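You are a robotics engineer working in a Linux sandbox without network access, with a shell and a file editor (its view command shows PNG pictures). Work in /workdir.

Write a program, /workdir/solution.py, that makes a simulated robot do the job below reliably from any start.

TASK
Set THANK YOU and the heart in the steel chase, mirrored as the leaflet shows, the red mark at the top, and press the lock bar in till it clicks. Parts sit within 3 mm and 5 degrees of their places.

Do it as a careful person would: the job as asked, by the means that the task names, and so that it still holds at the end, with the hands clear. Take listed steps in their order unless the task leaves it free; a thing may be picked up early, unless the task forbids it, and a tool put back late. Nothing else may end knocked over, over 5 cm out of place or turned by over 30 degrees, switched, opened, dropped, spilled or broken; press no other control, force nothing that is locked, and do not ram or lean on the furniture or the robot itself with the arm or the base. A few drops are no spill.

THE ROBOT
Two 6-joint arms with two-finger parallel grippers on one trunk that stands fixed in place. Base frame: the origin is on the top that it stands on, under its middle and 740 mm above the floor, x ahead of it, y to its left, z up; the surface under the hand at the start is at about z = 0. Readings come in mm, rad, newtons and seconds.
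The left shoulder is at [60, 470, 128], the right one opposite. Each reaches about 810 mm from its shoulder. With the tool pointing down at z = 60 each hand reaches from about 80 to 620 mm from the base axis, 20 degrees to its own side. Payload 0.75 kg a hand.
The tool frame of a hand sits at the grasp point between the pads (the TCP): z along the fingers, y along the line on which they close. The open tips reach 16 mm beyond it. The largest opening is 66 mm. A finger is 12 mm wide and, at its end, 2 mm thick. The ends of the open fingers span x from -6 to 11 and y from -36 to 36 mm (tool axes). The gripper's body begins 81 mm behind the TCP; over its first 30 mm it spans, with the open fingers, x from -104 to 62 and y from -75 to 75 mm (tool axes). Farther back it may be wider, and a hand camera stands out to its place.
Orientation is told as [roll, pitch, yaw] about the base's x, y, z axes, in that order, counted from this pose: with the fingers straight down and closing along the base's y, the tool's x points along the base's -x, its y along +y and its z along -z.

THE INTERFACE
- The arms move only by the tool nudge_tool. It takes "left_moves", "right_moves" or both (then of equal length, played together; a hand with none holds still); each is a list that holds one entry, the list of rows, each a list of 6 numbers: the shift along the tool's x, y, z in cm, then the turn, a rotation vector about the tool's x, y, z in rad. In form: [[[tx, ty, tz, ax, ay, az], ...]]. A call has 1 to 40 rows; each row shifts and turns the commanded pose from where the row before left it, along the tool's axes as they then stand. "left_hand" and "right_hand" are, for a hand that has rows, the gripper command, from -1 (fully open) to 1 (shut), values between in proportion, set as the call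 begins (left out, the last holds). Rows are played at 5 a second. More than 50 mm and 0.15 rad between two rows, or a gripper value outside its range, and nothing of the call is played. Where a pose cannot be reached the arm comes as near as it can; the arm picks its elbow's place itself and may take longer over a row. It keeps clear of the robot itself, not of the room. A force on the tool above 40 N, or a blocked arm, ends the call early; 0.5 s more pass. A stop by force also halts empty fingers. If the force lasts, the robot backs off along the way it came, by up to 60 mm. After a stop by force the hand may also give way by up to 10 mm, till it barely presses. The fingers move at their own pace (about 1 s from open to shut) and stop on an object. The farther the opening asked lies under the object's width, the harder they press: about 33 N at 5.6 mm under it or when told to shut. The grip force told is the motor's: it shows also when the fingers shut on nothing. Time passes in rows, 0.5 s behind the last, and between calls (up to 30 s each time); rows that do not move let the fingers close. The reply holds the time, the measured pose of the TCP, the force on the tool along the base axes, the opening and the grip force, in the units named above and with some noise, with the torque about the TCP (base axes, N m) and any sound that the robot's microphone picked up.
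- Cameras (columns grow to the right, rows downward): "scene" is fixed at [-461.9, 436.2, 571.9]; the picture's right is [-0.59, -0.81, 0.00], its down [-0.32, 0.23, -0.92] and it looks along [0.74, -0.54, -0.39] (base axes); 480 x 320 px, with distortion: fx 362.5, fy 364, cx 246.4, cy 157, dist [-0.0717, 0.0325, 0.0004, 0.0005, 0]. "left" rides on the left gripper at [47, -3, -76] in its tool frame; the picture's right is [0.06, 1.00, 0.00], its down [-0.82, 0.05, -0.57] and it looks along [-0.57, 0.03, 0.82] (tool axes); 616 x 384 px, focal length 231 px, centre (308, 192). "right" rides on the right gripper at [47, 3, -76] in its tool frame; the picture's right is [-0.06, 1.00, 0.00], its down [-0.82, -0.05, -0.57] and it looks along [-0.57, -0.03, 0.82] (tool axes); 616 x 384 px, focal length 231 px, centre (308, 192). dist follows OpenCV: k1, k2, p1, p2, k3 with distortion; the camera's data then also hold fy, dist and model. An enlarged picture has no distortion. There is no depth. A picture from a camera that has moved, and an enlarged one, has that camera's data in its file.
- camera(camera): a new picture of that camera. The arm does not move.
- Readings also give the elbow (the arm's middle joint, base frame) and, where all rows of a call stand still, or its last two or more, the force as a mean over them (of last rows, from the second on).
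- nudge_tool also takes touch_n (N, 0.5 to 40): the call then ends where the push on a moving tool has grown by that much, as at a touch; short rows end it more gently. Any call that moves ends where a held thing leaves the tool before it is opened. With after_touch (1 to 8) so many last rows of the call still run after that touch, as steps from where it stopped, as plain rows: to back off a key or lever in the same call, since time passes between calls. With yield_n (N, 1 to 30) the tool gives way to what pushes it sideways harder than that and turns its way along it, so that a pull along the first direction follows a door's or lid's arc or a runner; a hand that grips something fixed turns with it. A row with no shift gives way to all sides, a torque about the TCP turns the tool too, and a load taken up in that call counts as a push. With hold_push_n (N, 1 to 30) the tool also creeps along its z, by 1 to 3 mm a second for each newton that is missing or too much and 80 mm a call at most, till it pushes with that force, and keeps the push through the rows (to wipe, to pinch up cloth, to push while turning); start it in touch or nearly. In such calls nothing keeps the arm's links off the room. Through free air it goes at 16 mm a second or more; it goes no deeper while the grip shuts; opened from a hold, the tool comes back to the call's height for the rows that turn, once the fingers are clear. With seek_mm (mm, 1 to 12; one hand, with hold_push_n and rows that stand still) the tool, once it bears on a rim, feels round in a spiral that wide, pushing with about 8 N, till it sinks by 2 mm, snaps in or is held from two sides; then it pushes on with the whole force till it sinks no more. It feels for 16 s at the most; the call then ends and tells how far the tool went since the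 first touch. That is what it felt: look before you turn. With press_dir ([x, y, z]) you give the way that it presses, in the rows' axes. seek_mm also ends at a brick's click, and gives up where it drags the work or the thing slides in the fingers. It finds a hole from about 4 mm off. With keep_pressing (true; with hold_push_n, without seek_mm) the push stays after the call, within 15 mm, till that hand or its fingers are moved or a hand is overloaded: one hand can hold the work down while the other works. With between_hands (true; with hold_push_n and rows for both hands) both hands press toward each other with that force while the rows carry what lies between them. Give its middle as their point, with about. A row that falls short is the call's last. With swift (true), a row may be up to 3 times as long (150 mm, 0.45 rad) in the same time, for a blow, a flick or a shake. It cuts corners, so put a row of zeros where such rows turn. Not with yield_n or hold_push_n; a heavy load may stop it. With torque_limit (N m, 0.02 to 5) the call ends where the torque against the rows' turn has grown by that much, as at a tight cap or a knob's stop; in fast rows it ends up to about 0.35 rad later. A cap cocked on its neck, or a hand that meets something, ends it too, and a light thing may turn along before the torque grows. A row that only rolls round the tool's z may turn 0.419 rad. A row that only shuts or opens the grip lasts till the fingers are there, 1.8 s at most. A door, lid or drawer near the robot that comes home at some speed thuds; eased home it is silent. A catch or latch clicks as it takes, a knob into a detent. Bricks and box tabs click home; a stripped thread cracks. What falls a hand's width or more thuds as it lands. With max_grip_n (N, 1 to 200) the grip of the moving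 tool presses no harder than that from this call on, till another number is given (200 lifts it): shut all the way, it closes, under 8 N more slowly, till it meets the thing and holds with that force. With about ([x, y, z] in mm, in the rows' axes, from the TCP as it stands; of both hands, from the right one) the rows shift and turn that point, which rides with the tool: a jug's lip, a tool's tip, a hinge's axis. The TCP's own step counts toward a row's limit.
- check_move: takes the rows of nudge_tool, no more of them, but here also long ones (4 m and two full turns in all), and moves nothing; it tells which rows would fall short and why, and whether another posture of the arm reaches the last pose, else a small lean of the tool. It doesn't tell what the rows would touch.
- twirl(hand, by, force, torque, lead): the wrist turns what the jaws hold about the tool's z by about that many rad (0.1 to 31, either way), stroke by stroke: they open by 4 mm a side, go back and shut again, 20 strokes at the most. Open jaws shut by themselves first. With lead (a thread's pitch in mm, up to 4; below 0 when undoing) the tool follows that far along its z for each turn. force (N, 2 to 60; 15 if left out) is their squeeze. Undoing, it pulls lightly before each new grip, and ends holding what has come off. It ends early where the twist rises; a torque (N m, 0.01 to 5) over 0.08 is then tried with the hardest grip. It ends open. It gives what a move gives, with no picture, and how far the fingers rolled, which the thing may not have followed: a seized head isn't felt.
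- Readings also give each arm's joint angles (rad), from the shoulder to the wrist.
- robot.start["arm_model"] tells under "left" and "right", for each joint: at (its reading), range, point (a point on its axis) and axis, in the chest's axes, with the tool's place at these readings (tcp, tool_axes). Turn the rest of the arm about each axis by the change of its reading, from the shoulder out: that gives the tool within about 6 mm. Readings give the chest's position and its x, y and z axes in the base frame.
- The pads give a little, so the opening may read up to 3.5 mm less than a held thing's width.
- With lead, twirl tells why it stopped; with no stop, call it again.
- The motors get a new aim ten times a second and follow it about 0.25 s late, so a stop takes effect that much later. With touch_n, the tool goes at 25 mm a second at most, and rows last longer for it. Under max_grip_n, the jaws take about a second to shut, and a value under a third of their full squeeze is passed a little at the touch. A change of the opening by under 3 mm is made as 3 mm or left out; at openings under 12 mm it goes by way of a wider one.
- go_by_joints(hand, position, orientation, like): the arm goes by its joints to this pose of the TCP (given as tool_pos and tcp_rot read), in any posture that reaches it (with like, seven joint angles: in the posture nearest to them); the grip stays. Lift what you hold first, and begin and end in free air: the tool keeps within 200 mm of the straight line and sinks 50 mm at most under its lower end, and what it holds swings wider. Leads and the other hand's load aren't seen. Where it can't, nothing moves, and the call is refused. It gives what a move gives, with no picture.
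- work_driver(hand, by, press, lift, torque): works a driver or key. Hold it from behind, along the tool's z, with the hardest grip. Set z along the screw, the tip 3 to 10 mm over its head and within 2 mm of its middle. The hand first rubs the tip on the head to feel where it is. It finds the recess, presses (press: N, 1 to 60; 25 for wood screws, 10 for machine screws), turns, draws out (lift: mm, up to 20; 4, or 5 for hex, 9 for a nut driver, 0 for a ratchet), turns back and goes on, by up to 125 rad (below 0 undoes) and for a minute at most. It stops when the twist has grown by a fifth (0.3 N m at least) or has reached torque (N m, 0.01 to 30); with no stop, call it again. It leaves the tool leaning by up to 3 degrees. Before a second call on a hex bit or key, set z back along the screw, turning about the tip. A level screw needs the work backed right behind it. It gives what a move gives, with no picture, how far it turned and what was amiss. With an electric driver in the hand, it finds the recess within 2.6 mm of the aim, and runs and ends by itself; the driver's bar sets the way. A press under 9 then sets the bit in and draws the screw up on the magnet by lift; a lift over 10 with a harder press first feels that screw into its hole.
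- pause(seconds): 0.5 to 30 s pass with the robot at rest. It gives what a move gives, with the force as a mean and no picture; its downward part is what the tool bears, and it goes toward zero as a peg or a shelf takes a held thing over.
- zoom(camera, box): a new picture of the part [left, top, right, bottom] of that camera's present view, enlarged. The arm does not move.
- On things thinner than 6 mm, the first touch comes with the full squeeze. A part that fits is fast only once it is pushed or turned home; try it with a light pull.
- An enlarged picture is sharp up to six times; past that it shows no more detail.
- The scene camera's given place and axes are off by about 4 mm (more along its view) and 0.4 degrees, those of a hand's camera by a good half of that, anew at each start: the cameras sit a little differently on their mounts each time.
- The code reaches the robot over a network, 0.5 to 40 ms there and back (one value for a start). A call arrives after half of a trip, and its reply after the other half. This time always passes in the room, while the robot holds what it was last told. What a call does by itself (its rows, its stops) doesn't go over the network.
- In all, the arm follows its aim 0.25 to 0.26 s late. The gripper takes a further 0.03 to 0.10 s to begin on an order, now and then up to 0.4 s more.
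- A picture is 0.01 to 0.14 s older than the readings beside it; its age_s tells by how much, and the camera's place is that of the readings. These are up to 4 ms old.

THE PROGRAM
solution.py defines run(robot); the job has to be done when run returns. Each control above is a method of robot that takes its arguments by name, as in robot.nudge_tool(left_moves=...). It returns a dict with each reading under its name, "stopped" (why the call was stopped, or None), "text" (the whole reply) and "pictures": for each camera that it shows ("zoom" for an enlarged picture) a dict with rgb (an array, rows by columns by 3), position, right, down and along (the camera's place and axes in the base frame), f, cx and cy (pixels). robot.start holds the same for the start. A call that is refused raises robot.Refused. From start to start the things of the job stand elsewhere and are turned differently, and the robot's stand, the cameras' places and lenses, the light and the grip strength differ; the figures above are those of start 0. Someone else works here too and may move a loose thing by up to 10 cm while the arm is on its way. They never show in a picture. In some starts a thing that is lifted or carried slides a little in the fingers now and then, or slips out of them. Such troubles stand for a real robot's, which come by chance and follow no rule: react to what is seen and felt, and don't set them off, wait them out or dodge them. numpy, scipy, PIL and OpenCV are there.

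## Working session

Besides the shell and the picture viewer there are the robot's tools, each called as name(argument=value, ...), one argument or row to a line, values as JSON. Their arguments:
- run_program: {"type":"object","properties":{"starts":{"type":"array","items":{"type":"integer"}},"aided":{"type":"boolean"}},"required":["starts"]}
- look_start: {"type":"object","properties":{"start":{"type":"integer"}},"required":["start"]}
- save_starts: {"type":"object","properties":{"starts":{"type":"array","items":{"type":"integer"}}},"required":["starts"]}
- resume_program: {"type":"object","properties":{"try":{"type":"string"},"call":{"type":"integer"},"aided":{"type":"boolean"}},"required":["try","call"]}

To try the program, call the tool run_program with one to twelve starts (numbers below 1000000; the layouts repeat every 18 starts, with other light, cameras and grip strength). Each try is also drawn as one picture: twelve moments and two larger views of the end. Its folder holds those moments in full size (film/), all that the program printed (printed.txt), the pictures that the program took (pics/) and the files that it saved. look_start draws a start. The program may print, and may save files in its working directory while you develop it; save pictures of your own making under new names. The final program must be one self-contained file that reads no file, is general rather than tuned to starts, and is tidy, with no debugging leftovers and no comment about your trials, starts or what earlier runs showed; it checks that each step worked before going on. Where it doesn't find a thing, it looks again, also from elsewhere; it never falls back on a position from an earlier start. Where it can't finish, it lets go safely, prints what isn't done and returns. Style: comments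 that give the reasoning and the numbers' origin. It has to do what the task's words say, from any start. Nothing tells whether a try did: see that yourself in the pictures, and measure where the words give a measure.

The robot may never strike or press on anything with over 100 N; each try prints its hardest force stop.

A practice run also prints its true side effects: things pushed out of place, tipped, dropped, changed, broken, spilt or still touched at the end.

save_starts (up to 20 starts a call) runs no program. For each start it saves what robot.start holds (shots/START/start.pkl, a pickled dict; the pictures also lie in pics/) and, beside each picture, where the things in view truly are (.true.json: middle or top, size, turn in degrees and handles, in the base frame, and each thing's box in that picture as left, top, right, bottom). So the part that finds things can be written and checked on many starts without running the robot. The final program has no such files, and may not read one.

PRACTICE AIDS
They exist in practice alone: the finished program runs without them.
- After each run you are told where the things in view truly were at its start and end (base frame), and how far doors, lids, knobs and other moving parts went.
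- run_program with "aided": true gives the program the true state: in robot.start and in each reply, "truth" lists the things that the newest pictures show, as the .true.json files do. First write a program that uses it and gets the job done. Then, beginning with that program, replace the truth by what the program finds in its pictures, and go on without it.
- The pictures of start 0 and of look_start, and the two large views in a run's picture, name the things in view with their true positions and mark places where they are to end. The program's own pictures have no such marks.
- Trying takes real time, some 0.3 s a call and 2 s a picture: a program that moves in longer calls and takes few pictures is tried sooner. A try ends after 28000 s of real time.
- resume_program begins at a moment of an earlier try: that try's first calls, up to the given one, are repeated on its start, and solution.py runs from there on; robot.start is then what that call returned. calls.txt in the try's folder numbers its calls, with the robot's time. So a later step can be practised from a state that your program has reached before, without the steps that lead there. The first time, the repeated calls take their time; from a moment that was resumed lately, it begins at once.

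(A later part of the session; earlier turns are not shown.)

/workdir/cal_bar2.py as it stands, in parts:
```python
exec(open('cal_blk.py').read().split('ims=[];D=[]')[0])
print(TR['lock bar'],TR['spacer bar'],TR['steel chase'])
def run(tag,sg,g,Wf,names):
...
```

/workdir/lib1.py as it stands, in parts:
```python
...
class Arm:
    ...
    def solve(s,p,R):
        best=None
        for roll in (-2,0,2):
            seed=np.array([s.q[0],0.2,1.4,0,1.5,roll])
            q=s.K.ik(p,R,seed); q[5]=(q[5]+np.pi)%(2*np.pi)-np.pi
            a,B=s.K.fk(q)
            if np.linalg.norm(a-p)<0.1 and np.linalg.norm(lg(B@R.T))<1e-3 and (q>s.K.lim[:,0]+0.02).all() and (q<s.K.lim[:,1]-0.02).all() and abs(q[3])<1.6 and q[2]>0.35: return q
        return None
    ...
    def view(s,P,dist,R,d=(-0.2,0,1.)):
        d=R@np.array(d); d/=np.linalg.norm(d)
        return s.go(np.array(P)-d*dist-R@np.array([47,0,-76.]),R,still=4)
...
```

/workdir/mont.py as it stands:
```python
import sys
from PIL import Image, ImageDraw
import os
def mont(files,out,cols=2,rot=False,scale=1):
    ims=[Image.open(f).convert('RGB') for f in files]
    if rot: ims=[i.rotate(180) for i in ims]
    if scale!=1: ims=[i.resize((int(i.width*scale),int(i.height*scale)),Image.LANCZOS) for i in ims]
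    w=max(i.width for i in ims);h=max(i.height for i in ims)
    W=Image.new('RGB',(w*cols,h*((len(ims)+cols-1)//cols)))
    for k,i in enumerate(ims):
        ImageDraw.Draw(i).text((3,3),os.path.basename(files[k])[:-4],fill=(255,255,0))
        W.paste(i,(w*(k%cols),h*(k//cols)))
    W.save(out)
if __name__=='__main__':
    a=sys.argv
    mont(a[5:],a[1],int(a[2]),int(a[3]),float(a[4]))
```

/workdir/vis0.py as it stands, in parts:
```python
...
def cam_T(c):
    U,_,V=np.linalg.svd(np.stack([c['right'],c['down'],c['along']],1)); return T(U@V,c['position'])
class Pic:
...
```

View /workdir/pics/m.png

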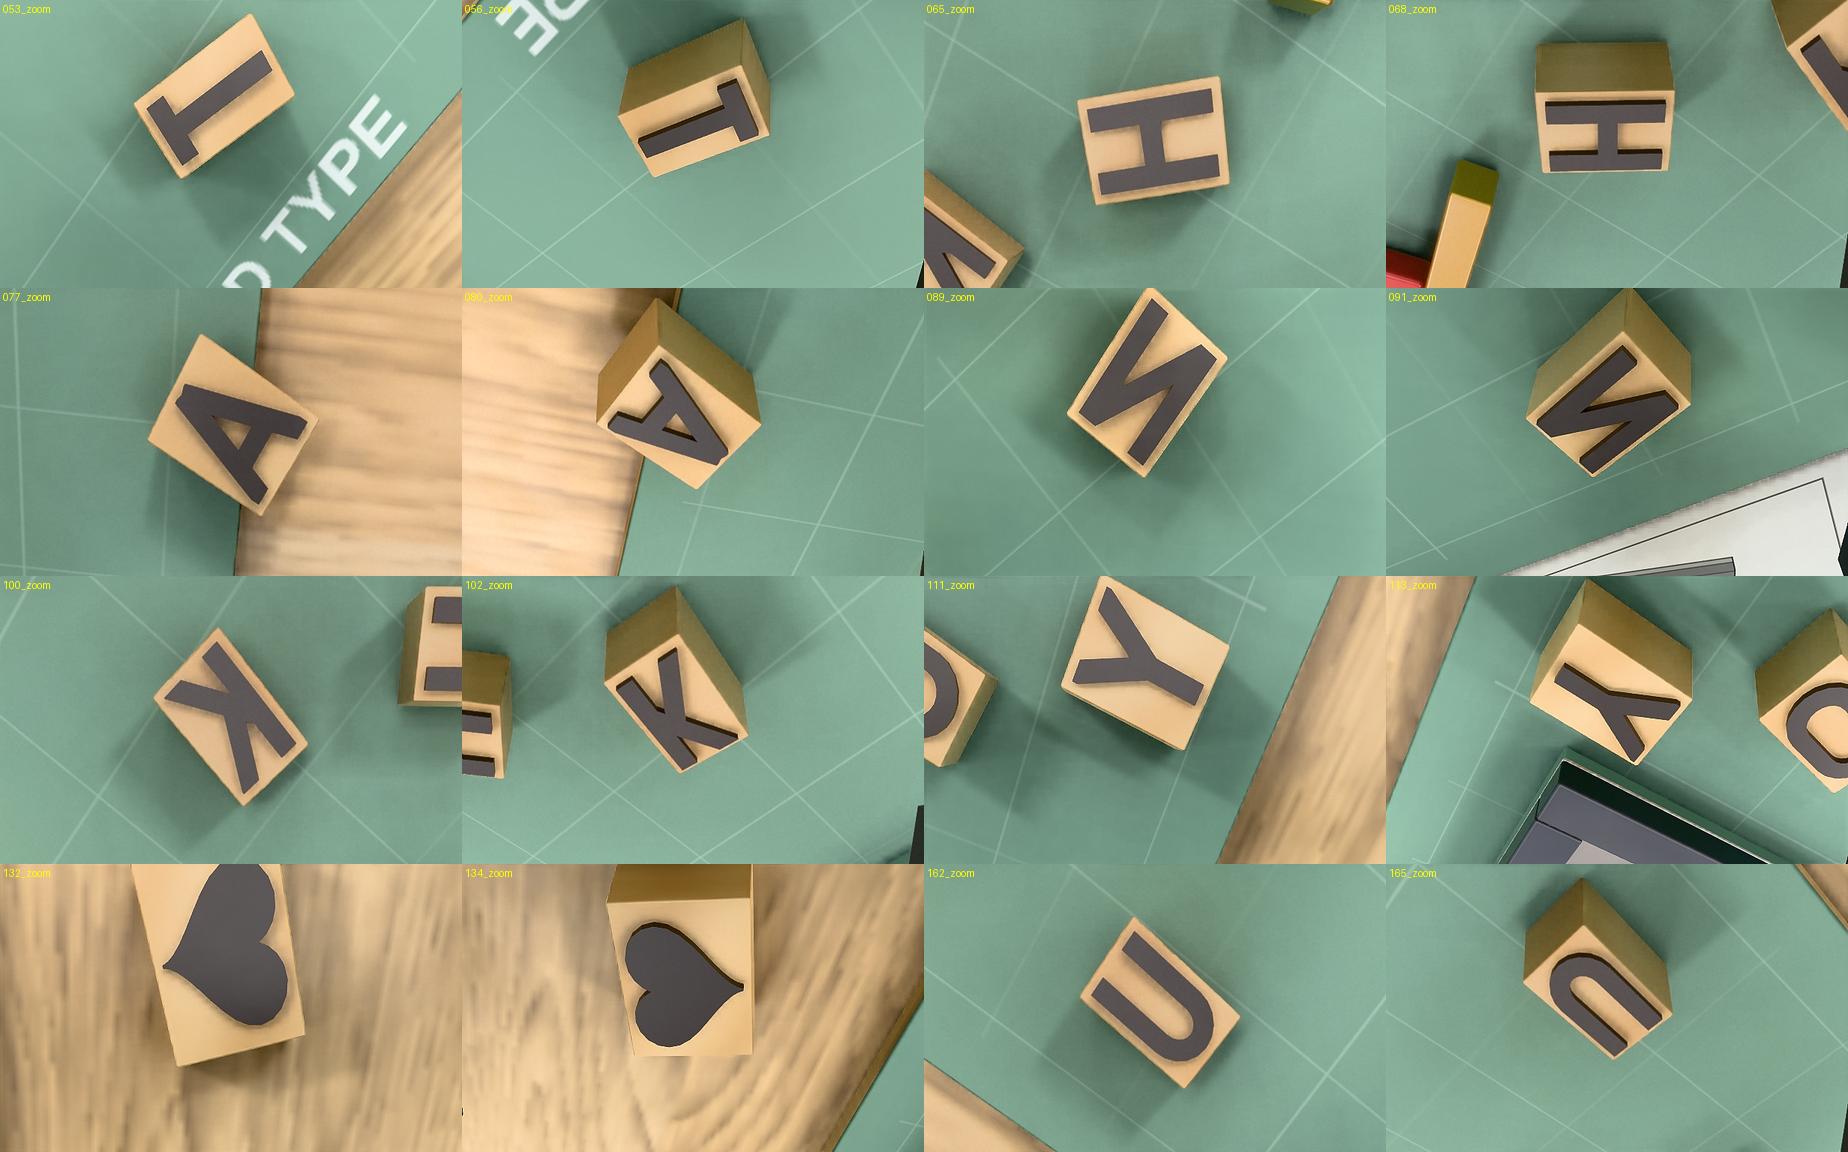

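```bash
cd /workdir; cat cal_chase.py; python3 mont.py pics/m.png 3 0 1 runs/006_start0/pics/{005_left,006_zoom,007_zoom,008_zoom,013_zoom,015_zoom}.png
```

```text
from vis0 import *
from scipy.optimize import least_squares
names='ox ix iy rx0 rx1 ry tx0 tx1 ty'.split()
g=np.array([66,50,56,51.5,64.5,20,53,63,5.5])
def segs_of(g):
    ox,ix,iy,rx0,rx1,ry,tx0,tx1,ty=g
    return rect(-ox,ox,-72,72,17)+rect(-ix,ix,-iy,iy,17)+rect(rx0,rx1,-ry,ry,17)+loop([(tx0,-ty),(tx1,0),(tx0,ty)],17)
L=pickle.load(open('runs/005_start0/log.pkl','rb'))['log']
E=[e for e in L if e['kind']=='pic' and e['tag']=='chase']
W=T(np.eye(3),[285,0,9]);D=[]
for e in E:
    p=Pic(e['c']);mk=darkmask(p);model=lambda eye:(segs_of(g),[])
    M=coarse(p,model,inv(p.T)@W,45,mk);M,q,a=fit(p,model,M,mask=mk);D.append([p,mk,M,a,e,q])
for it in range(3):
    def res(x):
        out=[];S=np.array(segs_of(x[:len(g)]))
        for k,(p,mk,M,a,e,q) in enumerate(D):
            v=x[len(g)+6*k:][:6];M2=M@T(rv(v[3:]/100),v[:3]);s=S[a['idx']];P=s[:,0]+(s[:,1]-s[:,0])*a['fr'][:,None]
            out.append(((a['uv']-p.pr(app(M2,P)))*a['n']).sum(1)*a['w'])
        return np.concatenate(out)
    from scipy.sparse import lil_matrix
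    n=[len(d[3]['w']) for d in D];sp=lil_matrix((sum(n),len(g)+6*len(D)));sp[:,:len(g)]=1;o=0
    for k,m in enumerate(n):sp[o:o+m,len(g)+6*k:len(g)+6*k+6]=1;o+=m
    x=least_squares(res,np.r_[g,np.zeros(6*len(D))],loss='cauchy',f_scale=0.4,jac_sparsity=sp,max_nfev=15).x
    g=x[:len(g)];print(dict(zip(names,g.round(2))))
    for d in D:
        d[2],d[5],d[3]=fit(d[0],lambda eye:(segs_of(g),[]),d[2],(4,2,2),d[1])
out=[]
for p,mk,M,a,e,q in D:
    Tc=W@inv(M);r=e['r'];h=e['h'];Tt=T(rmat(r[h+'_tcp_rot']),r[h+'_tool_pos']);X=inv(Tt)@p.T
    Tr=Tc@inv(X)
    print(h,round(q,2),Tt[:3,3],'rpy',rpy_of(Tt[:3,:3]),'dp',Tr[:3,3]-Tt[:3,3],'drot',np.degrees(lg(Tr[:3,:3]@Tt[:3,:3].T)),'tool',np.degrees(lg(Tt[:3,:3].T@Tr[:3,:3])),X[:3,3])
    out.append((h,Tt,X,Tc,e['qc']))
pickle.dump(out,open('chase_poses.pkl','wb'))
sheet([draw(d[0],lambda eye:(segs_of(g),[]),d[2]) for d in D[::3]],'pics/m.png')
pickle.dump([(e['h'],e['r'],e['qc'],p.c,M,a) for p,mk,M,a,e,q in D],open('chase_matches.pkl','wb'))
```

View /workdir/pics/m.png

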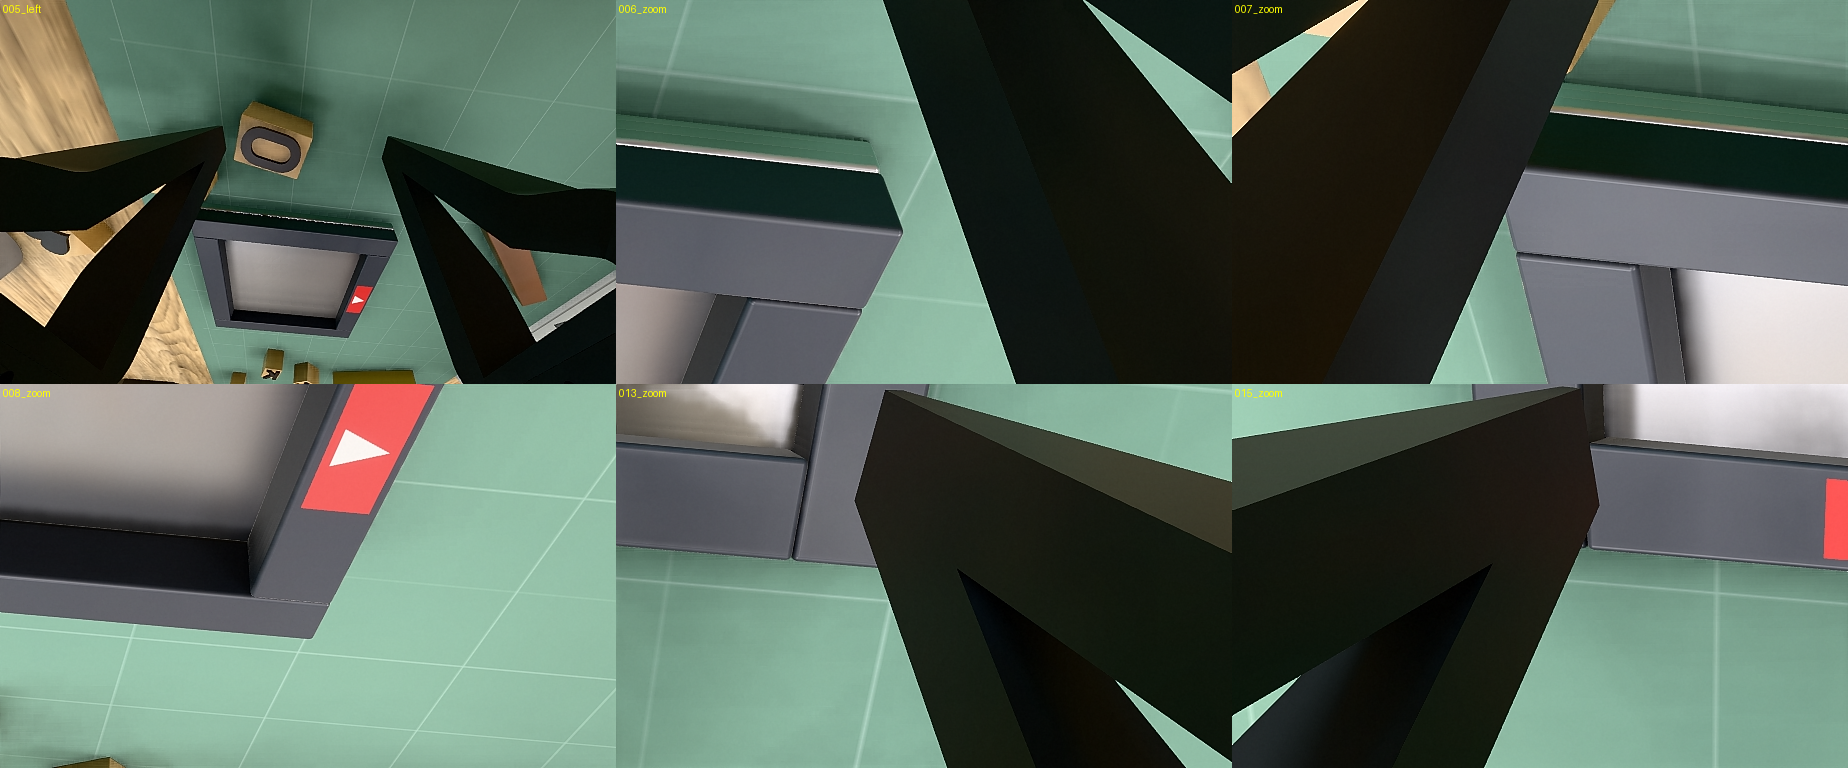

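```bash
cd /workdir; mkdir -p src dev; cat > src/10_frames.py <<'E'
from collections import namedtuple

import cv2
import numpy as np
from scipy.spatial.transform import Rotation

# ----------------------------------------------------------------------------
# Frames. A pose is a 4 x 4 matrix (mm); most helpers also take stacks of them.
# ----------------------------------------------------------------------------

X, Y, Z = np.eye(3)
DEG = np.pi / 180


def frame(rot=np.eye(3), pos=(0, 0, 0)):
    rot, pos = np.asarray(rot, float), np.asarray(pos, float)
    pose = np.zeros(np.broadcast_shapes(rot.shape[:-2], pos.shape[:-1]) + (4, 4))
    pose[..., :3, :3], pose[..., :3, 3], pose[..., 3, 3] = rot, pos, 1
    return pose


def turn(vec):
    """Rotation matrix of a rotation vector."""
    vec = np.asarray(vec, float)
    return Rotation.from_rotvec(vec.reshape(-1, 3)).as_matrix().reshape(vec.shape + (3,))


def spin(axis, angle):
    """The pose that turns by the angle about the axis."""
    return frame(turn(np.multiply.outer(angle, axis)))


def shift(vec):
    return frame(pos=vec)


def apply(pose, points):
    """Points (n x 3) of the pose's own frame, in the frame outside."""
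    return np.asarray(points) @ pose[..., :3, :3].swapaxes(-1, -2) + pose[..., None, :3, 3]


def nudged(pose, step):
    """The pose shifted by step[:3] and turned in place by step[3:], both in outer axes."""
    return frame(turn(step[..., 3:]) @ pose[..., :3, :3], pose[..., :3, 3] + step[..., :3])


def gap(start, end):
    """The step that nudges start into end."""
    rot = Rotation.from_matrix(end[..., :3, :3] @ start[..., :3, :3].swapaxes(-1, -2))
    return np.concatenate([end[..., :3, 3] - start[..., :3, 3], rot.as_rotvec()], -1)


def squared(rot):
    """The rotation matrix nearest to one that is rounded or estimated."""
    u, _, v = np.linalg.svd(rot)
    return u @ v


def unit(vec):
    return vec / norm(vec, axis=-1, keepdims=True)


def spread(mm, deg, axes=np.eye(3)):
    """Covariance of a step, from its standard deviations along and about the axes."""
    root = np.kron(np.eye(2), axes) * np.r_[np.ones(3) * mm, np.ones(3) * deg * DEG]
    return root @ root.T


inv, norm = np.linalg.inv, np.linalg.norm
E
cat > src/20_shapes.py <<'E'


# ----------------------------------------------------------------------------
# The kit. All sizes are in mm, measured in enlarged hand-camera pictures.
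# A part's frame lies in the middle of its foot: x along its row, y toward the
# top of the print, z up. The chase's frame has the same axes, y to the red mark.
# ----------------------------------------------------------------------------

FLOOR, RIM = 5.0, 17.0            # the chase's floor and rim above its foot
INSIDE = (56.2, 50.1)             # half of its cavity
OUTSIDE = (72.0, 66.0)
BODY, FACE = 21.5, 23.3           # a block's wooden body and the top of its raised type
BOARD = 9.0                       # the board's thickness; the bench is at z = 0

PIXELS_PER_MM = 10                # of the drawings of the type


def corners(low, high):
    return np.array([[x, y, z] for x in (low[0], high[0]) for y in (low[1], high[1])
                     for z in (low[2], high[2])], float)


def rectangle(x0, x1, y0, y1):
    return [(x0, y0), (x1, y0), (x1, y1), (x0, y1)]


def mirrored(half):
    return half + [(-x, y) for x, y in half[::-1]]


def arc(radius, centre_y, first, last):
    angles = np.linspace(first, last, 19) * DEG
    return list(zip(radius * np.cos(angles), centre_y + radius * np.sin(angles)))


def heart_outline():
    """The usual heart curve, scaled to the type's 33 x 28 mm."""
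    t = np.linspace(0, 2 * np.pi, 90)
    y = 13 * np.cos(t) - 5 * np.cos(2 * t) - 2 * np.cos(3 * t) - np.cos(4 * t)
    return list(zip(16.6 * np.sin(t) ** 3, np.interp(y, (y.min(), y.max()), (-14, 14))))


# Each block's width and the outlines of its type as seen from above (so mirrored);
# a second outline is a hole.
TYPE = {
    "T": (19.0, [mirrored([(7, 14), (7, 9.4), (2.3, 9.4), (2.3, -14)])]),
    "H": (22.0, [mirrored([(4.2, 2.85), (4.2, 14), (8.8, 14), (8.8, -14), (4.2, -14),
                           (4.2, -1.75)])]),
    "A": (25.0, [mirrored([(2.4, 14), (10.3, -11.8), (10.3, -14), (6.2, -14), (4.4, -8.4)]),
                 [(0, 5.6), (2.9, -3.8), (-2.9, -3.8)]]),
    "N": (23.0, [[(-9.3, 14), (-9.3, -14), (-4.6, -14), (4.7, 3.8), (4.7, -14), (9.3, -14),
                  (9.3, 14), (4.6, 14), (-4.7, -3.8), (-4.7, 14)]]),
    "K": (21.0, [[(-8.4, 14), (-0.6, 2), (-8.4, -13.2), (-8.4, -14), (-3.6, -14), (2.4, -2.4),
                  (3.7, -4), (3.7, -14), (8.3, -14), (8.3, 14), (3.7, 14), (3.7, 4), (-3, 14)]]),
    "Y": (24.0, [mirrored([(0, 4.2), (5.2, 14), (9.9, 14), (9.9, 12.8), (2.3, -1.6),
                           (2.3, -14)])]),
    "O": (23.5, [arc(r, 4.45, 0, 180) + arc(r, -4.45, 180, 360) for r in (9.55, 4.95)]),
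    "U": (20.5, [[(-8.1, 14)] + arc(8.1, -5.9, 180, 360) + [(8.1, 14), (3.5, 14)]
                 + arc(3.5, -5.9, 360, 180) + [(-3.5, 14)]]),
    "heart": (42.0, [heart_outline()]),
}


class Shape:
    """A thing's solid boxes, and points along the edges that a camera may see of it."""

    def __init__(self, name, boxes, spacing):
        self.name, self.spacing = name, spacing
        self.boxes = np.array(boxes, float).reshape(-1, 2, 3)
        self.corners = np.array([corners(*box) for box in self.boxes]).reshape(-1, 3)
        self.edges = np.zeros((0, 14))

    def add_edge(self, start, end, face_a, face_b, both=False, dark=0):
        """An edge shows when either of its faces is turned to the camera (or both are).

        dark is 1 where the picture is darker to the edge's left, as seen from above.
        """
        start, end = np.array(start, float), np.array(end, float)
        count = max(1, round(norm(end - start) / self.spacing))
        points = start + np.outer((np.arange(count) + 0.5) / count, end - start)
        rest = np.r_[unit(end - start), face_a, face_b, both, dark]
        self.edges = np.vstack([self.edges, np.c_[points, np.tile(rest, (count, 1))]])

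    def add_box_edges(self, box):
        for along in range(3):
            a, b = (along + 1) % 3, (along + 2) % 3
            for i in (0, 1):
                for j in (0, 1):
                    ends = box.copy()
                    ends[:, a], ends[:, b] = box[i, a], box[j, b]
                    self.add_edge(*ends, np.eye(3)[a] * (2 * i - 1), np.eye(3)[b] * (2 * j - 1))

    def add_flat(self, outline, height):
        for start, end in zip(outline, outline[1:] + outline[:1]):
            self.add_edge((*start, height), (*end, height), Z, Z)


class Part(Shape):
    """A loose part, with its place in the chase and whether half a turn leaves it the same."""

    def __init__(self, name, boxes, spacing, place, reversible):
        super().__init__(name, boxes, spacing)
        self.place, self.reversible = shift((*place, FLOOR)), reversible
        self.size = np.ptp(self.corners, axis=0)
        self.middle = Z * self.size[2] / 2
        self.ink = None
        for box in self.boxes:
            self.add_box_edges(box)

    def add_type(self, outlines):
        """The type's walls are as dark as its top: a wall in view moves the edge to its foot."""
        drawing = np.zeros((40 * PIXELS_PER_MM, 50 * PIXELS_PER_MM), np.uint8)
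        for hole, outline in enumerate(outlines):
            outline = np.array(outline, float)
            cv2.fillPoly(drawing, [np.round((outline + (25, 20)) * PIXELS_PER_MM).astype(int)],
                         1 - hole)
            if (cv2.contourArea(outline.astype(np.float32), True) < 0) != hole:
                outline = outline[::-1]
            for start, end in zip(outline, np.roll(outline, -1, 0)):
                if norm(end - start) > 0.5:
                    wall = np.cross(np.r_[unit(end - start), 0], Z)
                    self.add_edge((*start, BODY), (*end, BODY), Z, wall, True, 1)
                    self.add_edge((*start, FACE), (*end, FACE), Z, -wall, True, 1)
        # For naming a dark blot: the type's centre and spread, and a 1.5 mm grid over the
        # block's top with the share of ink at each point.
        inked = np.argwhere(drawing)[:, ::-1] / PIXELS_PER_MM - (25, 20)
        half = self.size[0] / 2 - 0.8
        grid = np.mgrid[-half:half:complex(0, round(half / 0.75)), -15.2:15.2:21j].reshape(2, -1).T
        soft = cv2.GaussianBlur(drawing.astype(np.float32), (0, 0), 0.8 * PIXELS_PER_MM)
        share = soft[tuple(((grid + (25, 20)) * PIXELS_PER_MM).astype(int).T[::-1])]
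        self.ink = (inked.mean(0), np.linalg.cholesky(np.cov(inked.T)), grid,
                    unit(share - share.mean()))


def make_row(names, y):
    """Mirrored, a row reads from the right: its first block stands at +x. Rows are 110 long."""
    parts, x = [], 55.0
    for name in names:
        width, outlines = TYPE[name]
        part = Part(name, [((-width / 2, -16, 0), (width / 2, 16, BODY))], 1.5,
                    (x - width / 2, y), name in "NO")
        part.add_type(outlines)
        parts.append(part)
        x -= width
    return parts


def make_chase():
    (ix, iy), (ox, oy) = INSIDE, OUTSIDE
    chase = Shape("chase", [((-ox, -oy, 0), (ox, oy, FLOOR)),
                            ((-ox, -oy, 0), (-ix, oy, RIM)), ((ix, -oy, 0), (ox, oy, RIM)),
                            ((-ox, -oy, 0), (ox, -iy, RIM)), ((-ox, iy, 0), (ox, oy, RIM))], 3.0)
    chase.add_flat(rectangle(-ox, ox, -oy, oy), RIM)
    chase.add_flat(rectangle(-56.5, 56.5, -50.15, 50.15), RIM)    # a small bevel widens it
    chase.add_flat(rectangle(-20.2, 20.2, 51.9, 64.2), RIM)       # the red mark
    chase.add_flat([(-5.8, 53.6), (5.8, 53.6), (0, 63)], RIM)     # its white arrow
    return chase


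def make_fingers(opening):
    """The fingertips' outline in the tool's frame, as the hand's own camera sees it."""
    fingers = Shape("fingers", [], 1.5)
    for side in (1, -1):
        line = np.array([(-10, 2.3, -9), (-1.25, -0.17, 15.8), (8.8, -0.17, 16), (8.8, 1.4, 16),
                         (12.6, 10.6, -4)])
        line[:, 1] = side * (line[:, 1] + opening / 2)
        for start, end in zip(line, line[1:]):
            fingers.add_edge(start, end, -Z, -Z)
    return fingers


def finger_hull(opening, side):
    """Corners of one finger, from its tip to 65 mm behind it, in the tool's frame."""
    points = np.array([(-1.3, 0, 16), (8.8, 0, 16), (-1.3, 1.6, 16), (8.8, 1.6, 16),
                       (-24, 6, -49), (21, 6, -49), (-24, 31, -49), (21, 31, -49)], float)
    points[:, 1] = side * (points[:, 1] + opening / 2)
    return points


# From the red mark down, 32 + 18 + 32 + 16 mm lie in the 100 mm of the cavity.
CHASE = make_chase()
SPACER = Part("spacer", [((-55.5, -9, 0), (55.5, 9, 13))], 2.5, (0, 8), True)
LOCK = Part("lock bar", [((-55.5, -8, 0), (55.5, 8, 11)), ((-16, -4.8, 11), (16, 4.8, 37.6))],
            2.5, (0, -41), True)
# In the leaflet's order.
PARTS = make_row("THANK", 33) + [SPACER] + make_row(["Y", "O", "U", "heart"], -17) + [LOCK]
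BLOCKS = [part for part in PARTS if part.ink]
E
cat > src/30_vision.py <<'E'


# ----------------------------------------------------------------------------
# Vision: a shape's edges are laid over a picture and pulled onto the edges there.
# ----------------------------------------------------------------------------

# A fitted pose, its covariance, the share of the edges in view that the picture bears
# out, and the length (mm) of the edges in view.
Fit = namedtuple("Fit", "pose cov score seen")
NO_FIT = Fit(np.eye(4), np.eye(6), 0.0, 0.0)

# Fixed draws from a normal distribution, with which a pose's uncertainty is searched.
DRAWS = np.random.default_rng(0).normal(size=(900, 6)) * np.linspace(0, 1.5, 900)[:, None] ** 0.3


def sample(image, pixels):
    """The image between its pixels; pixels is any stack of (column, row)."""
    flat = pixels.reshape(len(pixels), -1, 2).astype(np.float32)
    values = cv2.remap(image, flat, None, cv2.INTER_LINEAR, borderMode=cv2.BORDER_REPLICATE)
    return values.reshape(pixels.shape[:-1] + image.shape[2:])


class Picture:
    """A hand-camera picture with the camera's pose; the hand's own fingers are masked."""

    def __init__(self, data, pose, fingers):
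        self.pose, self.f = pose, data["f"]
        self.centre = np.array([data["cx"], data["cy"]]) - 0.5
        self.lab = cv2.cvtColor(data["rgb"].astype(np.float32) / 255, cv2.COLOR_RGB2Lab)
        self.chroma = norm(self.lab[..., 1:], axis=2)
        self.blurs = {}
        self.mask = np.zeros(self.chroma.shape, np.uint8)
        for points in fingers:
            outline = cv2.convexHull(np.round(self.project(points)).astype(np.int32))
            cv2.fillConvexPoly(self.mask, outline, 1)
            cv2.polylines(self.mask, [outline], True, 1, round(self.f / 40))

    def blurred(self, sigma):
        sigma = round(sigma * 4) / 4
        if sigma not in self.blurs:
            self.blurs[sigma] = cv2.GaussianBlur(self.lab, (0, 0), sigma)
        return self.blurs[sigma]

    def project(self, points):
        local = (points - self.pose[:3, 3]) @ self.pose[:3, :3]
        return local[..., :2] / np.maximum(local[..., 2:], 1) * self.f + self.centre

    def rays(self, pixels):
        flat = (np.asarray(pixels) - self.centre) / self.f
        return unit(np.insert(flat, 2, 1, axis=-1)) @ self.pose[:3, :3].T

    def on_level(self, pixels, height):
        """Where the pixels' rays meet a level plane; far away for rays that don't go down."""
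        rays = self.rays(pixels)
        return self.pose[:3, 3] + rays * (self.pose[2, 3] - height) / np.maximum(-rays[..., 2:], 0.01)

    def clear(self, pixels):
        """Which pixels are within the picture and off the fingers."""
        inside = ((pixels > 2) & (pixels < np.array(self.mask.shape[::-1]) - 3)).all(-1)
        return inside & (sample(self.mask, pixels) == 0)

    def scale(self, point):
        """Pixels per mm at a point."""
        return self.f / max((point - self.pose[:3, 3]) @ self.pose[:3, 2], 20)


def behind(points, eye, things):
    """Which points are hidden from the eye by the boxes of the (shape, pose) pairs."""
    hidden = np.zeros(len(points), bool)
    for shape, pose in things:
        start = apply(inv(pose), points)
        way = apply(inv(pose), [eye]) - start + 1e-9
        for low, high in shape.boxes:       # shrunk, so that a box's own edges stay in view
            a, b = (low + 0.4 - start) / way, (high - 0.4 - start) / way
            enter, leave = np.minimum(a, b).max(1), np.maximum(a, b).min(1)
            hidden |= (leave > np.maximum(enter, 0)) & (enter < 1)
    return hidden


def edges_in_view(pic, shape, pose, others):
    edges = shape.edges
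    to_eye = apply(inv(pose), [pic.pose[:3, 3]]) - edges[:, :3]
    a, b = (to_eye * edges[:, 6:9]).sum(1) > 0, (to_eye * edges[:, 9:12]).sum(1) > 0
    edges = edges[np.where(edges[:, 12] > 0, a & b, a | b)]
    return edges[~behind(apply(pose, edges[:, :3]), pic.pose[:3, 3], [(shape, pose), *others])]


def edge_pixels(pic, edges, pose):
    """The edge points in the picture, and the unit normals there (to the edges' right)."""
    pixels = pic.project(apply(pose, edges[:, :3]))
    along = unit(pic.project(apply(pose, edges[:, :3] + 0.01 * edges[:, 3:6])) - pixels + 1e-12)
    return pixels, along[..., ::-1] * (-1, 1)


def find_edges(pic, pixels, normals, dark, reach):
    """Along each normal, the offset and contrast of the best edge within reach pixels."""
    step = max(reach / 8, 0.4)
    offsets = np.arange(-10, 11) * step
    across = pixels[:, None, None] + offsets[:, None, None] * normals[:, None, None]
    along = np.arange(-1, 2)[:, None] * (normals[:, ::-1] * (1, -1))[:, None, None]
    profile = sample(pic.blurred(max(0.75, 0.8 * step)), across + along * max(1, step)).mean(2)
    slope = (profile[:, 2:] - profile[:, :-2]) / (2 * min(step, 1))
    contrast = norm(slope, axis=2)
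    # The type's edges count only where they run from dark to light.
    contrast = np.where(dark[:, None] > 0, np.maximum(slope[..., 0], 0), contrast)
    before, peak, after = contrast[:, :-2], contrast[:, 1:-1], contrast[:, 2:]
    merit = np.sqrt(peak) * np.exp(-0.5 * (offsets[2:-2] / reach) ** 2)
    merit *= (peak >= before) & (peak > after)
    best = np.arange(len(pixels)), merit.argmax(1)
    bend = np.minimum(before[best] - 2 * peak[best] + after[best], -1e-6)
    fine = np.clip(0.5 * (before[best] - after[best]) / bend, -1, 1)
    return offsets[2:-2][best[1]] + step * fine, peak[best] * (merit[best] > 0)


def refine(pic, shape, pose, prior, cov, others=(), reach=3.0):
    """Robust least squares on the edges from pose on, held by the prior and its covariance.

    reach is how far (mm) the edges are looked for at first; it shrinks to half a mm.
    """
    scale, stiffness = pic.scale(pose[:3, 3]), inv(cov)
    last = max(2.0, 0.5 * scale)
    for window in np.geomspace(max(reach * scale, last), last, 5):
        edges = edges_in_view(pic, shape, pose, others)
        if len(edges):
            edges = edges[pic.clear(edge_pixels(pic, edges, pose)[0])]
        if len(edges) < 12:
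            return NO_FIT
        pixels, normals = edge_pixels(pic, edges, pose)
        offset, contrast = find_edges(pic, pixels, normals, edges[:, 13], window)
        found = pixels + normals * offset[:, None]
        # Grain gives contrasts up to 0.7; points under 4 px apart tell nothing new.
        trust = np.clip((contrast - 0.7) / 1.5, 0, 1)
        noise = window / 4
        for _ in range(3):
            points = apply(pose, edges[:, :3])
            local = (points - pic.pose[:3, 3]) @ pic.pose[:3, :3]
            error = ((found - pic.project(points)) * normals).sum(1)
            pull = np.c_[normals, -(normals * local[:, :2]).sum(1) / local[:, 2]]
            pull = (pull * pic.f / local[:, 2:]) @ pic.pose[:3, :3].T
            jacobian = np.c_[pull, np.cross(points - pose[:3, 3], pull)]
            weight = trust * min(1, shape.spacing * scale / 4) / (2 * noise) ** 2
            weight = weight / (1 + (error / noise) ** 2) ** 2
            normal = jacobian.T @ (jacobian * weight[:, None]) + stiffness
            pose = nudged(pose, np.linalg.solve(
                normal, jacobian.T @ (weight * error) + stiffness @ gap(pose, prior)))
    score = (trust * (abs(error) < 0.45 * last)).mean()
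    return Fit(pose, inv(normal), score, len(edges) * shape.spacing)


def track(pic, shape, prior, cov, others=()):
    """Find a shape whose pose is roughly known: try poses all over cov, refine the best."""
    edges = edges_in_view(pic, shape, prior, others)
    if len(edges) < 12:
        return NO_FIT
    edges = edges[::1 + len(edges) // 120]
    poses = nudged(prior, DRAWS @ np.linalg.cholesky(cov).T)
    pixels, normals = edge_pixels(pic, edges, poses)
    # The blur bridges the gaps between the tried poses.
    scatter = np.median(norm(pixels - pixels[0], axis=2))
    sigma = np.clip(scatter / 8, 1, 6)
    slopes = [sample(cv2.Sobel(pic.blurred(sigma), -1, *d) * sigma / 8, pixels)
              for d in ((1, 0), (0, 1))]
    square = ((slopes[0] * normals[..., :1] + slopes[1] * normals[..., 1:]) ** 2).sum(2)
    agree = (square / ((slopes[0] ** 2 + slopes[1] ** 2).sum(2) + 8)) ** 2
    merit = np.where(pic.clear(pixels), agree, 0.1).mean(1) - 0.002 * (DRAWS ** 2).sum(1)
    reach = max(2.0, 3 * sigma / pic.scale(prior[:3, 3]))
    fits = [refine(pic, shape, poses[i], prior, cov, others, reach) for i in np.argsort(-merit)[:4]]
    return max(fits, key=lambda fit: fit.score)


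def blots(pic, masks, smallest, largest, on_bench):
    """The pixels of each connected patch of the masks whose size (mm2) and place can be right."""
    for mask in masks:
        count, labels, stats, centres = cv2.connectedComponentsWithStats(
            (mask & (pic.mask == 0)).astype(np.uint8))
        for i in np.flatnonzero(stats[1:, cv2.CC_STAT_AREA] > 15) + 1:
            point = pic.on_level(centres[i], 20)
            area = stats[i, cv2.CC_STAT_AREA] / pic.scale(point) ** 2
            if smallest < area < largest and on_bench(point):
                left, top, width, height = stats[i, :4]
                patch = labels[top:top + height, left:left + width] == i
                yield np.argwhere(patch)[:, ::-1] + (left, top)


def resting(pic, part, rot, pixel, point):
    """The pose with this rotation that shows the part's point at the pixel, lying on the bench."""
    height = BOARD / 2 + (rot @ point)[2] - (part.corners @ rot[2]).min()
    return frame(rot, pic.on_level(pixel, height) - rot @ point)


def guess_blocks(pic, wanted, on_bench):
    """Name dark blots by their shape, whatever the slant, and guess the blocks' poses.

    The map that gives a type the blot's centre and spread is fixed but for one turn, so
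    only that is searched. Its foreshortening tells the slant, up to a mirror image.
    """
    # Type is both dark and grey; wood, even in shade, and the mat are neither.
    light = cv2.GaussianBlur(pic.lab[..., 0] + 0.8 * pic.chroma, (0, 0), 0.5)
    usual = np.median(light[pic.mask == 0])
    levels = [light < usual * share for share in (0.3, 0.42, 0.54, 0.66, 0.78, 0.9)]
    turns = spin(Z, np.arange(0, 360, 6) * DEG)[:, :2, :2] * (1, -1)
    for blot in blots(pic, levels, 40, 1100, on_bench):
        centre, root = blot.mean(0), np.linalg.cholesky(np.cov(blot.T) + np.eye(2) / 12)
        ray = pic.rays(centre)
        per_pixel = (pic.rays(centre + np.eye(2)) - ray).T
        distance = norm(pic.on_level(centre, 22) - pic.pose[:3, 3])
        for part in BLOCKS:
            middle, own_root, grid, share = part.ink
            maps = root @ turns @ inv(own_root)
            sizes = np.linalg.svd(per_pixel @ maps, compute_uv=False) * distance
            maps = maps[(abs(sizes[:, 0] - 1.05) < 0.3) & (sizes[:, 1] > 0.25)]
            if part not in wanted or not len(maps):
                continue
            seen = sample(light, centre + (grid - middle) @ maps.swapaxes(1, 2))
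            likeness = -unit(seen - seen.mean(1, keepdims=True) + 1e-6) @ share
            if likeness.max() < 0.55:
                continue
            flat = per_pixel @ maps[likeness.argmax()]
            _, (long, short), (_, slant) = np.linalg.svd(flat, full_matrices=False)
            depth = np.outer(ray, slant) * np.sqrt(1 - (short / long) ** 2)
            for axes in (flat / long + depth, flat / long - depth):
                rot = squared(np.c_[axes, np.cross(*axes.T)])
                if rot[2, 2] > -0.4:
                    yield likeness.max(), part, resting(pic, part, rot, centre, np.r_[middle, FACE])


def stretch(pic, blot, height):
    """A blot's direction and length on a level plane, and the pixel of its middle."""
    points = pic.on_level(blot, height)[:, :2].astype(np.float32)
    centre, (a, b), angle = cv2.minAreaRect(points)
    return (angle + 90 * (b > a)) * DEG, max(a, b), pic.project(np.r_[centre, height])


def red_blots(pic, on_bench):
    """The lock bar's handle and the chase's mark are the only strong red on the bench."""
    a, b = pic.lab[..., 1], pic.lab[..., 2]
    return blots(pic, [(a > 24) & (b < 1.15 * a)], 120, 2000, on_bench)


def guess_spacer(pic, on_bench):
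    """The spacer is a long patch of a brown that is redder than the bench and the blocks."""
    soft = pic.blurred(1)
    hue = np.arctan2(soft[..., 2], soft[..., 1]) / DEG
    masks = [(hue > 15) & (hue < top) & (pic.chroma > 10) for top in (58, 66, 74, 100)]
    for blot in blots(pic, masks, 900, 4000, on_bench):
        yaw, length, pixel = stretch(pic, blot, 15)
        if 95 < length < 135:
            for roll in (0, 90 * DEG):
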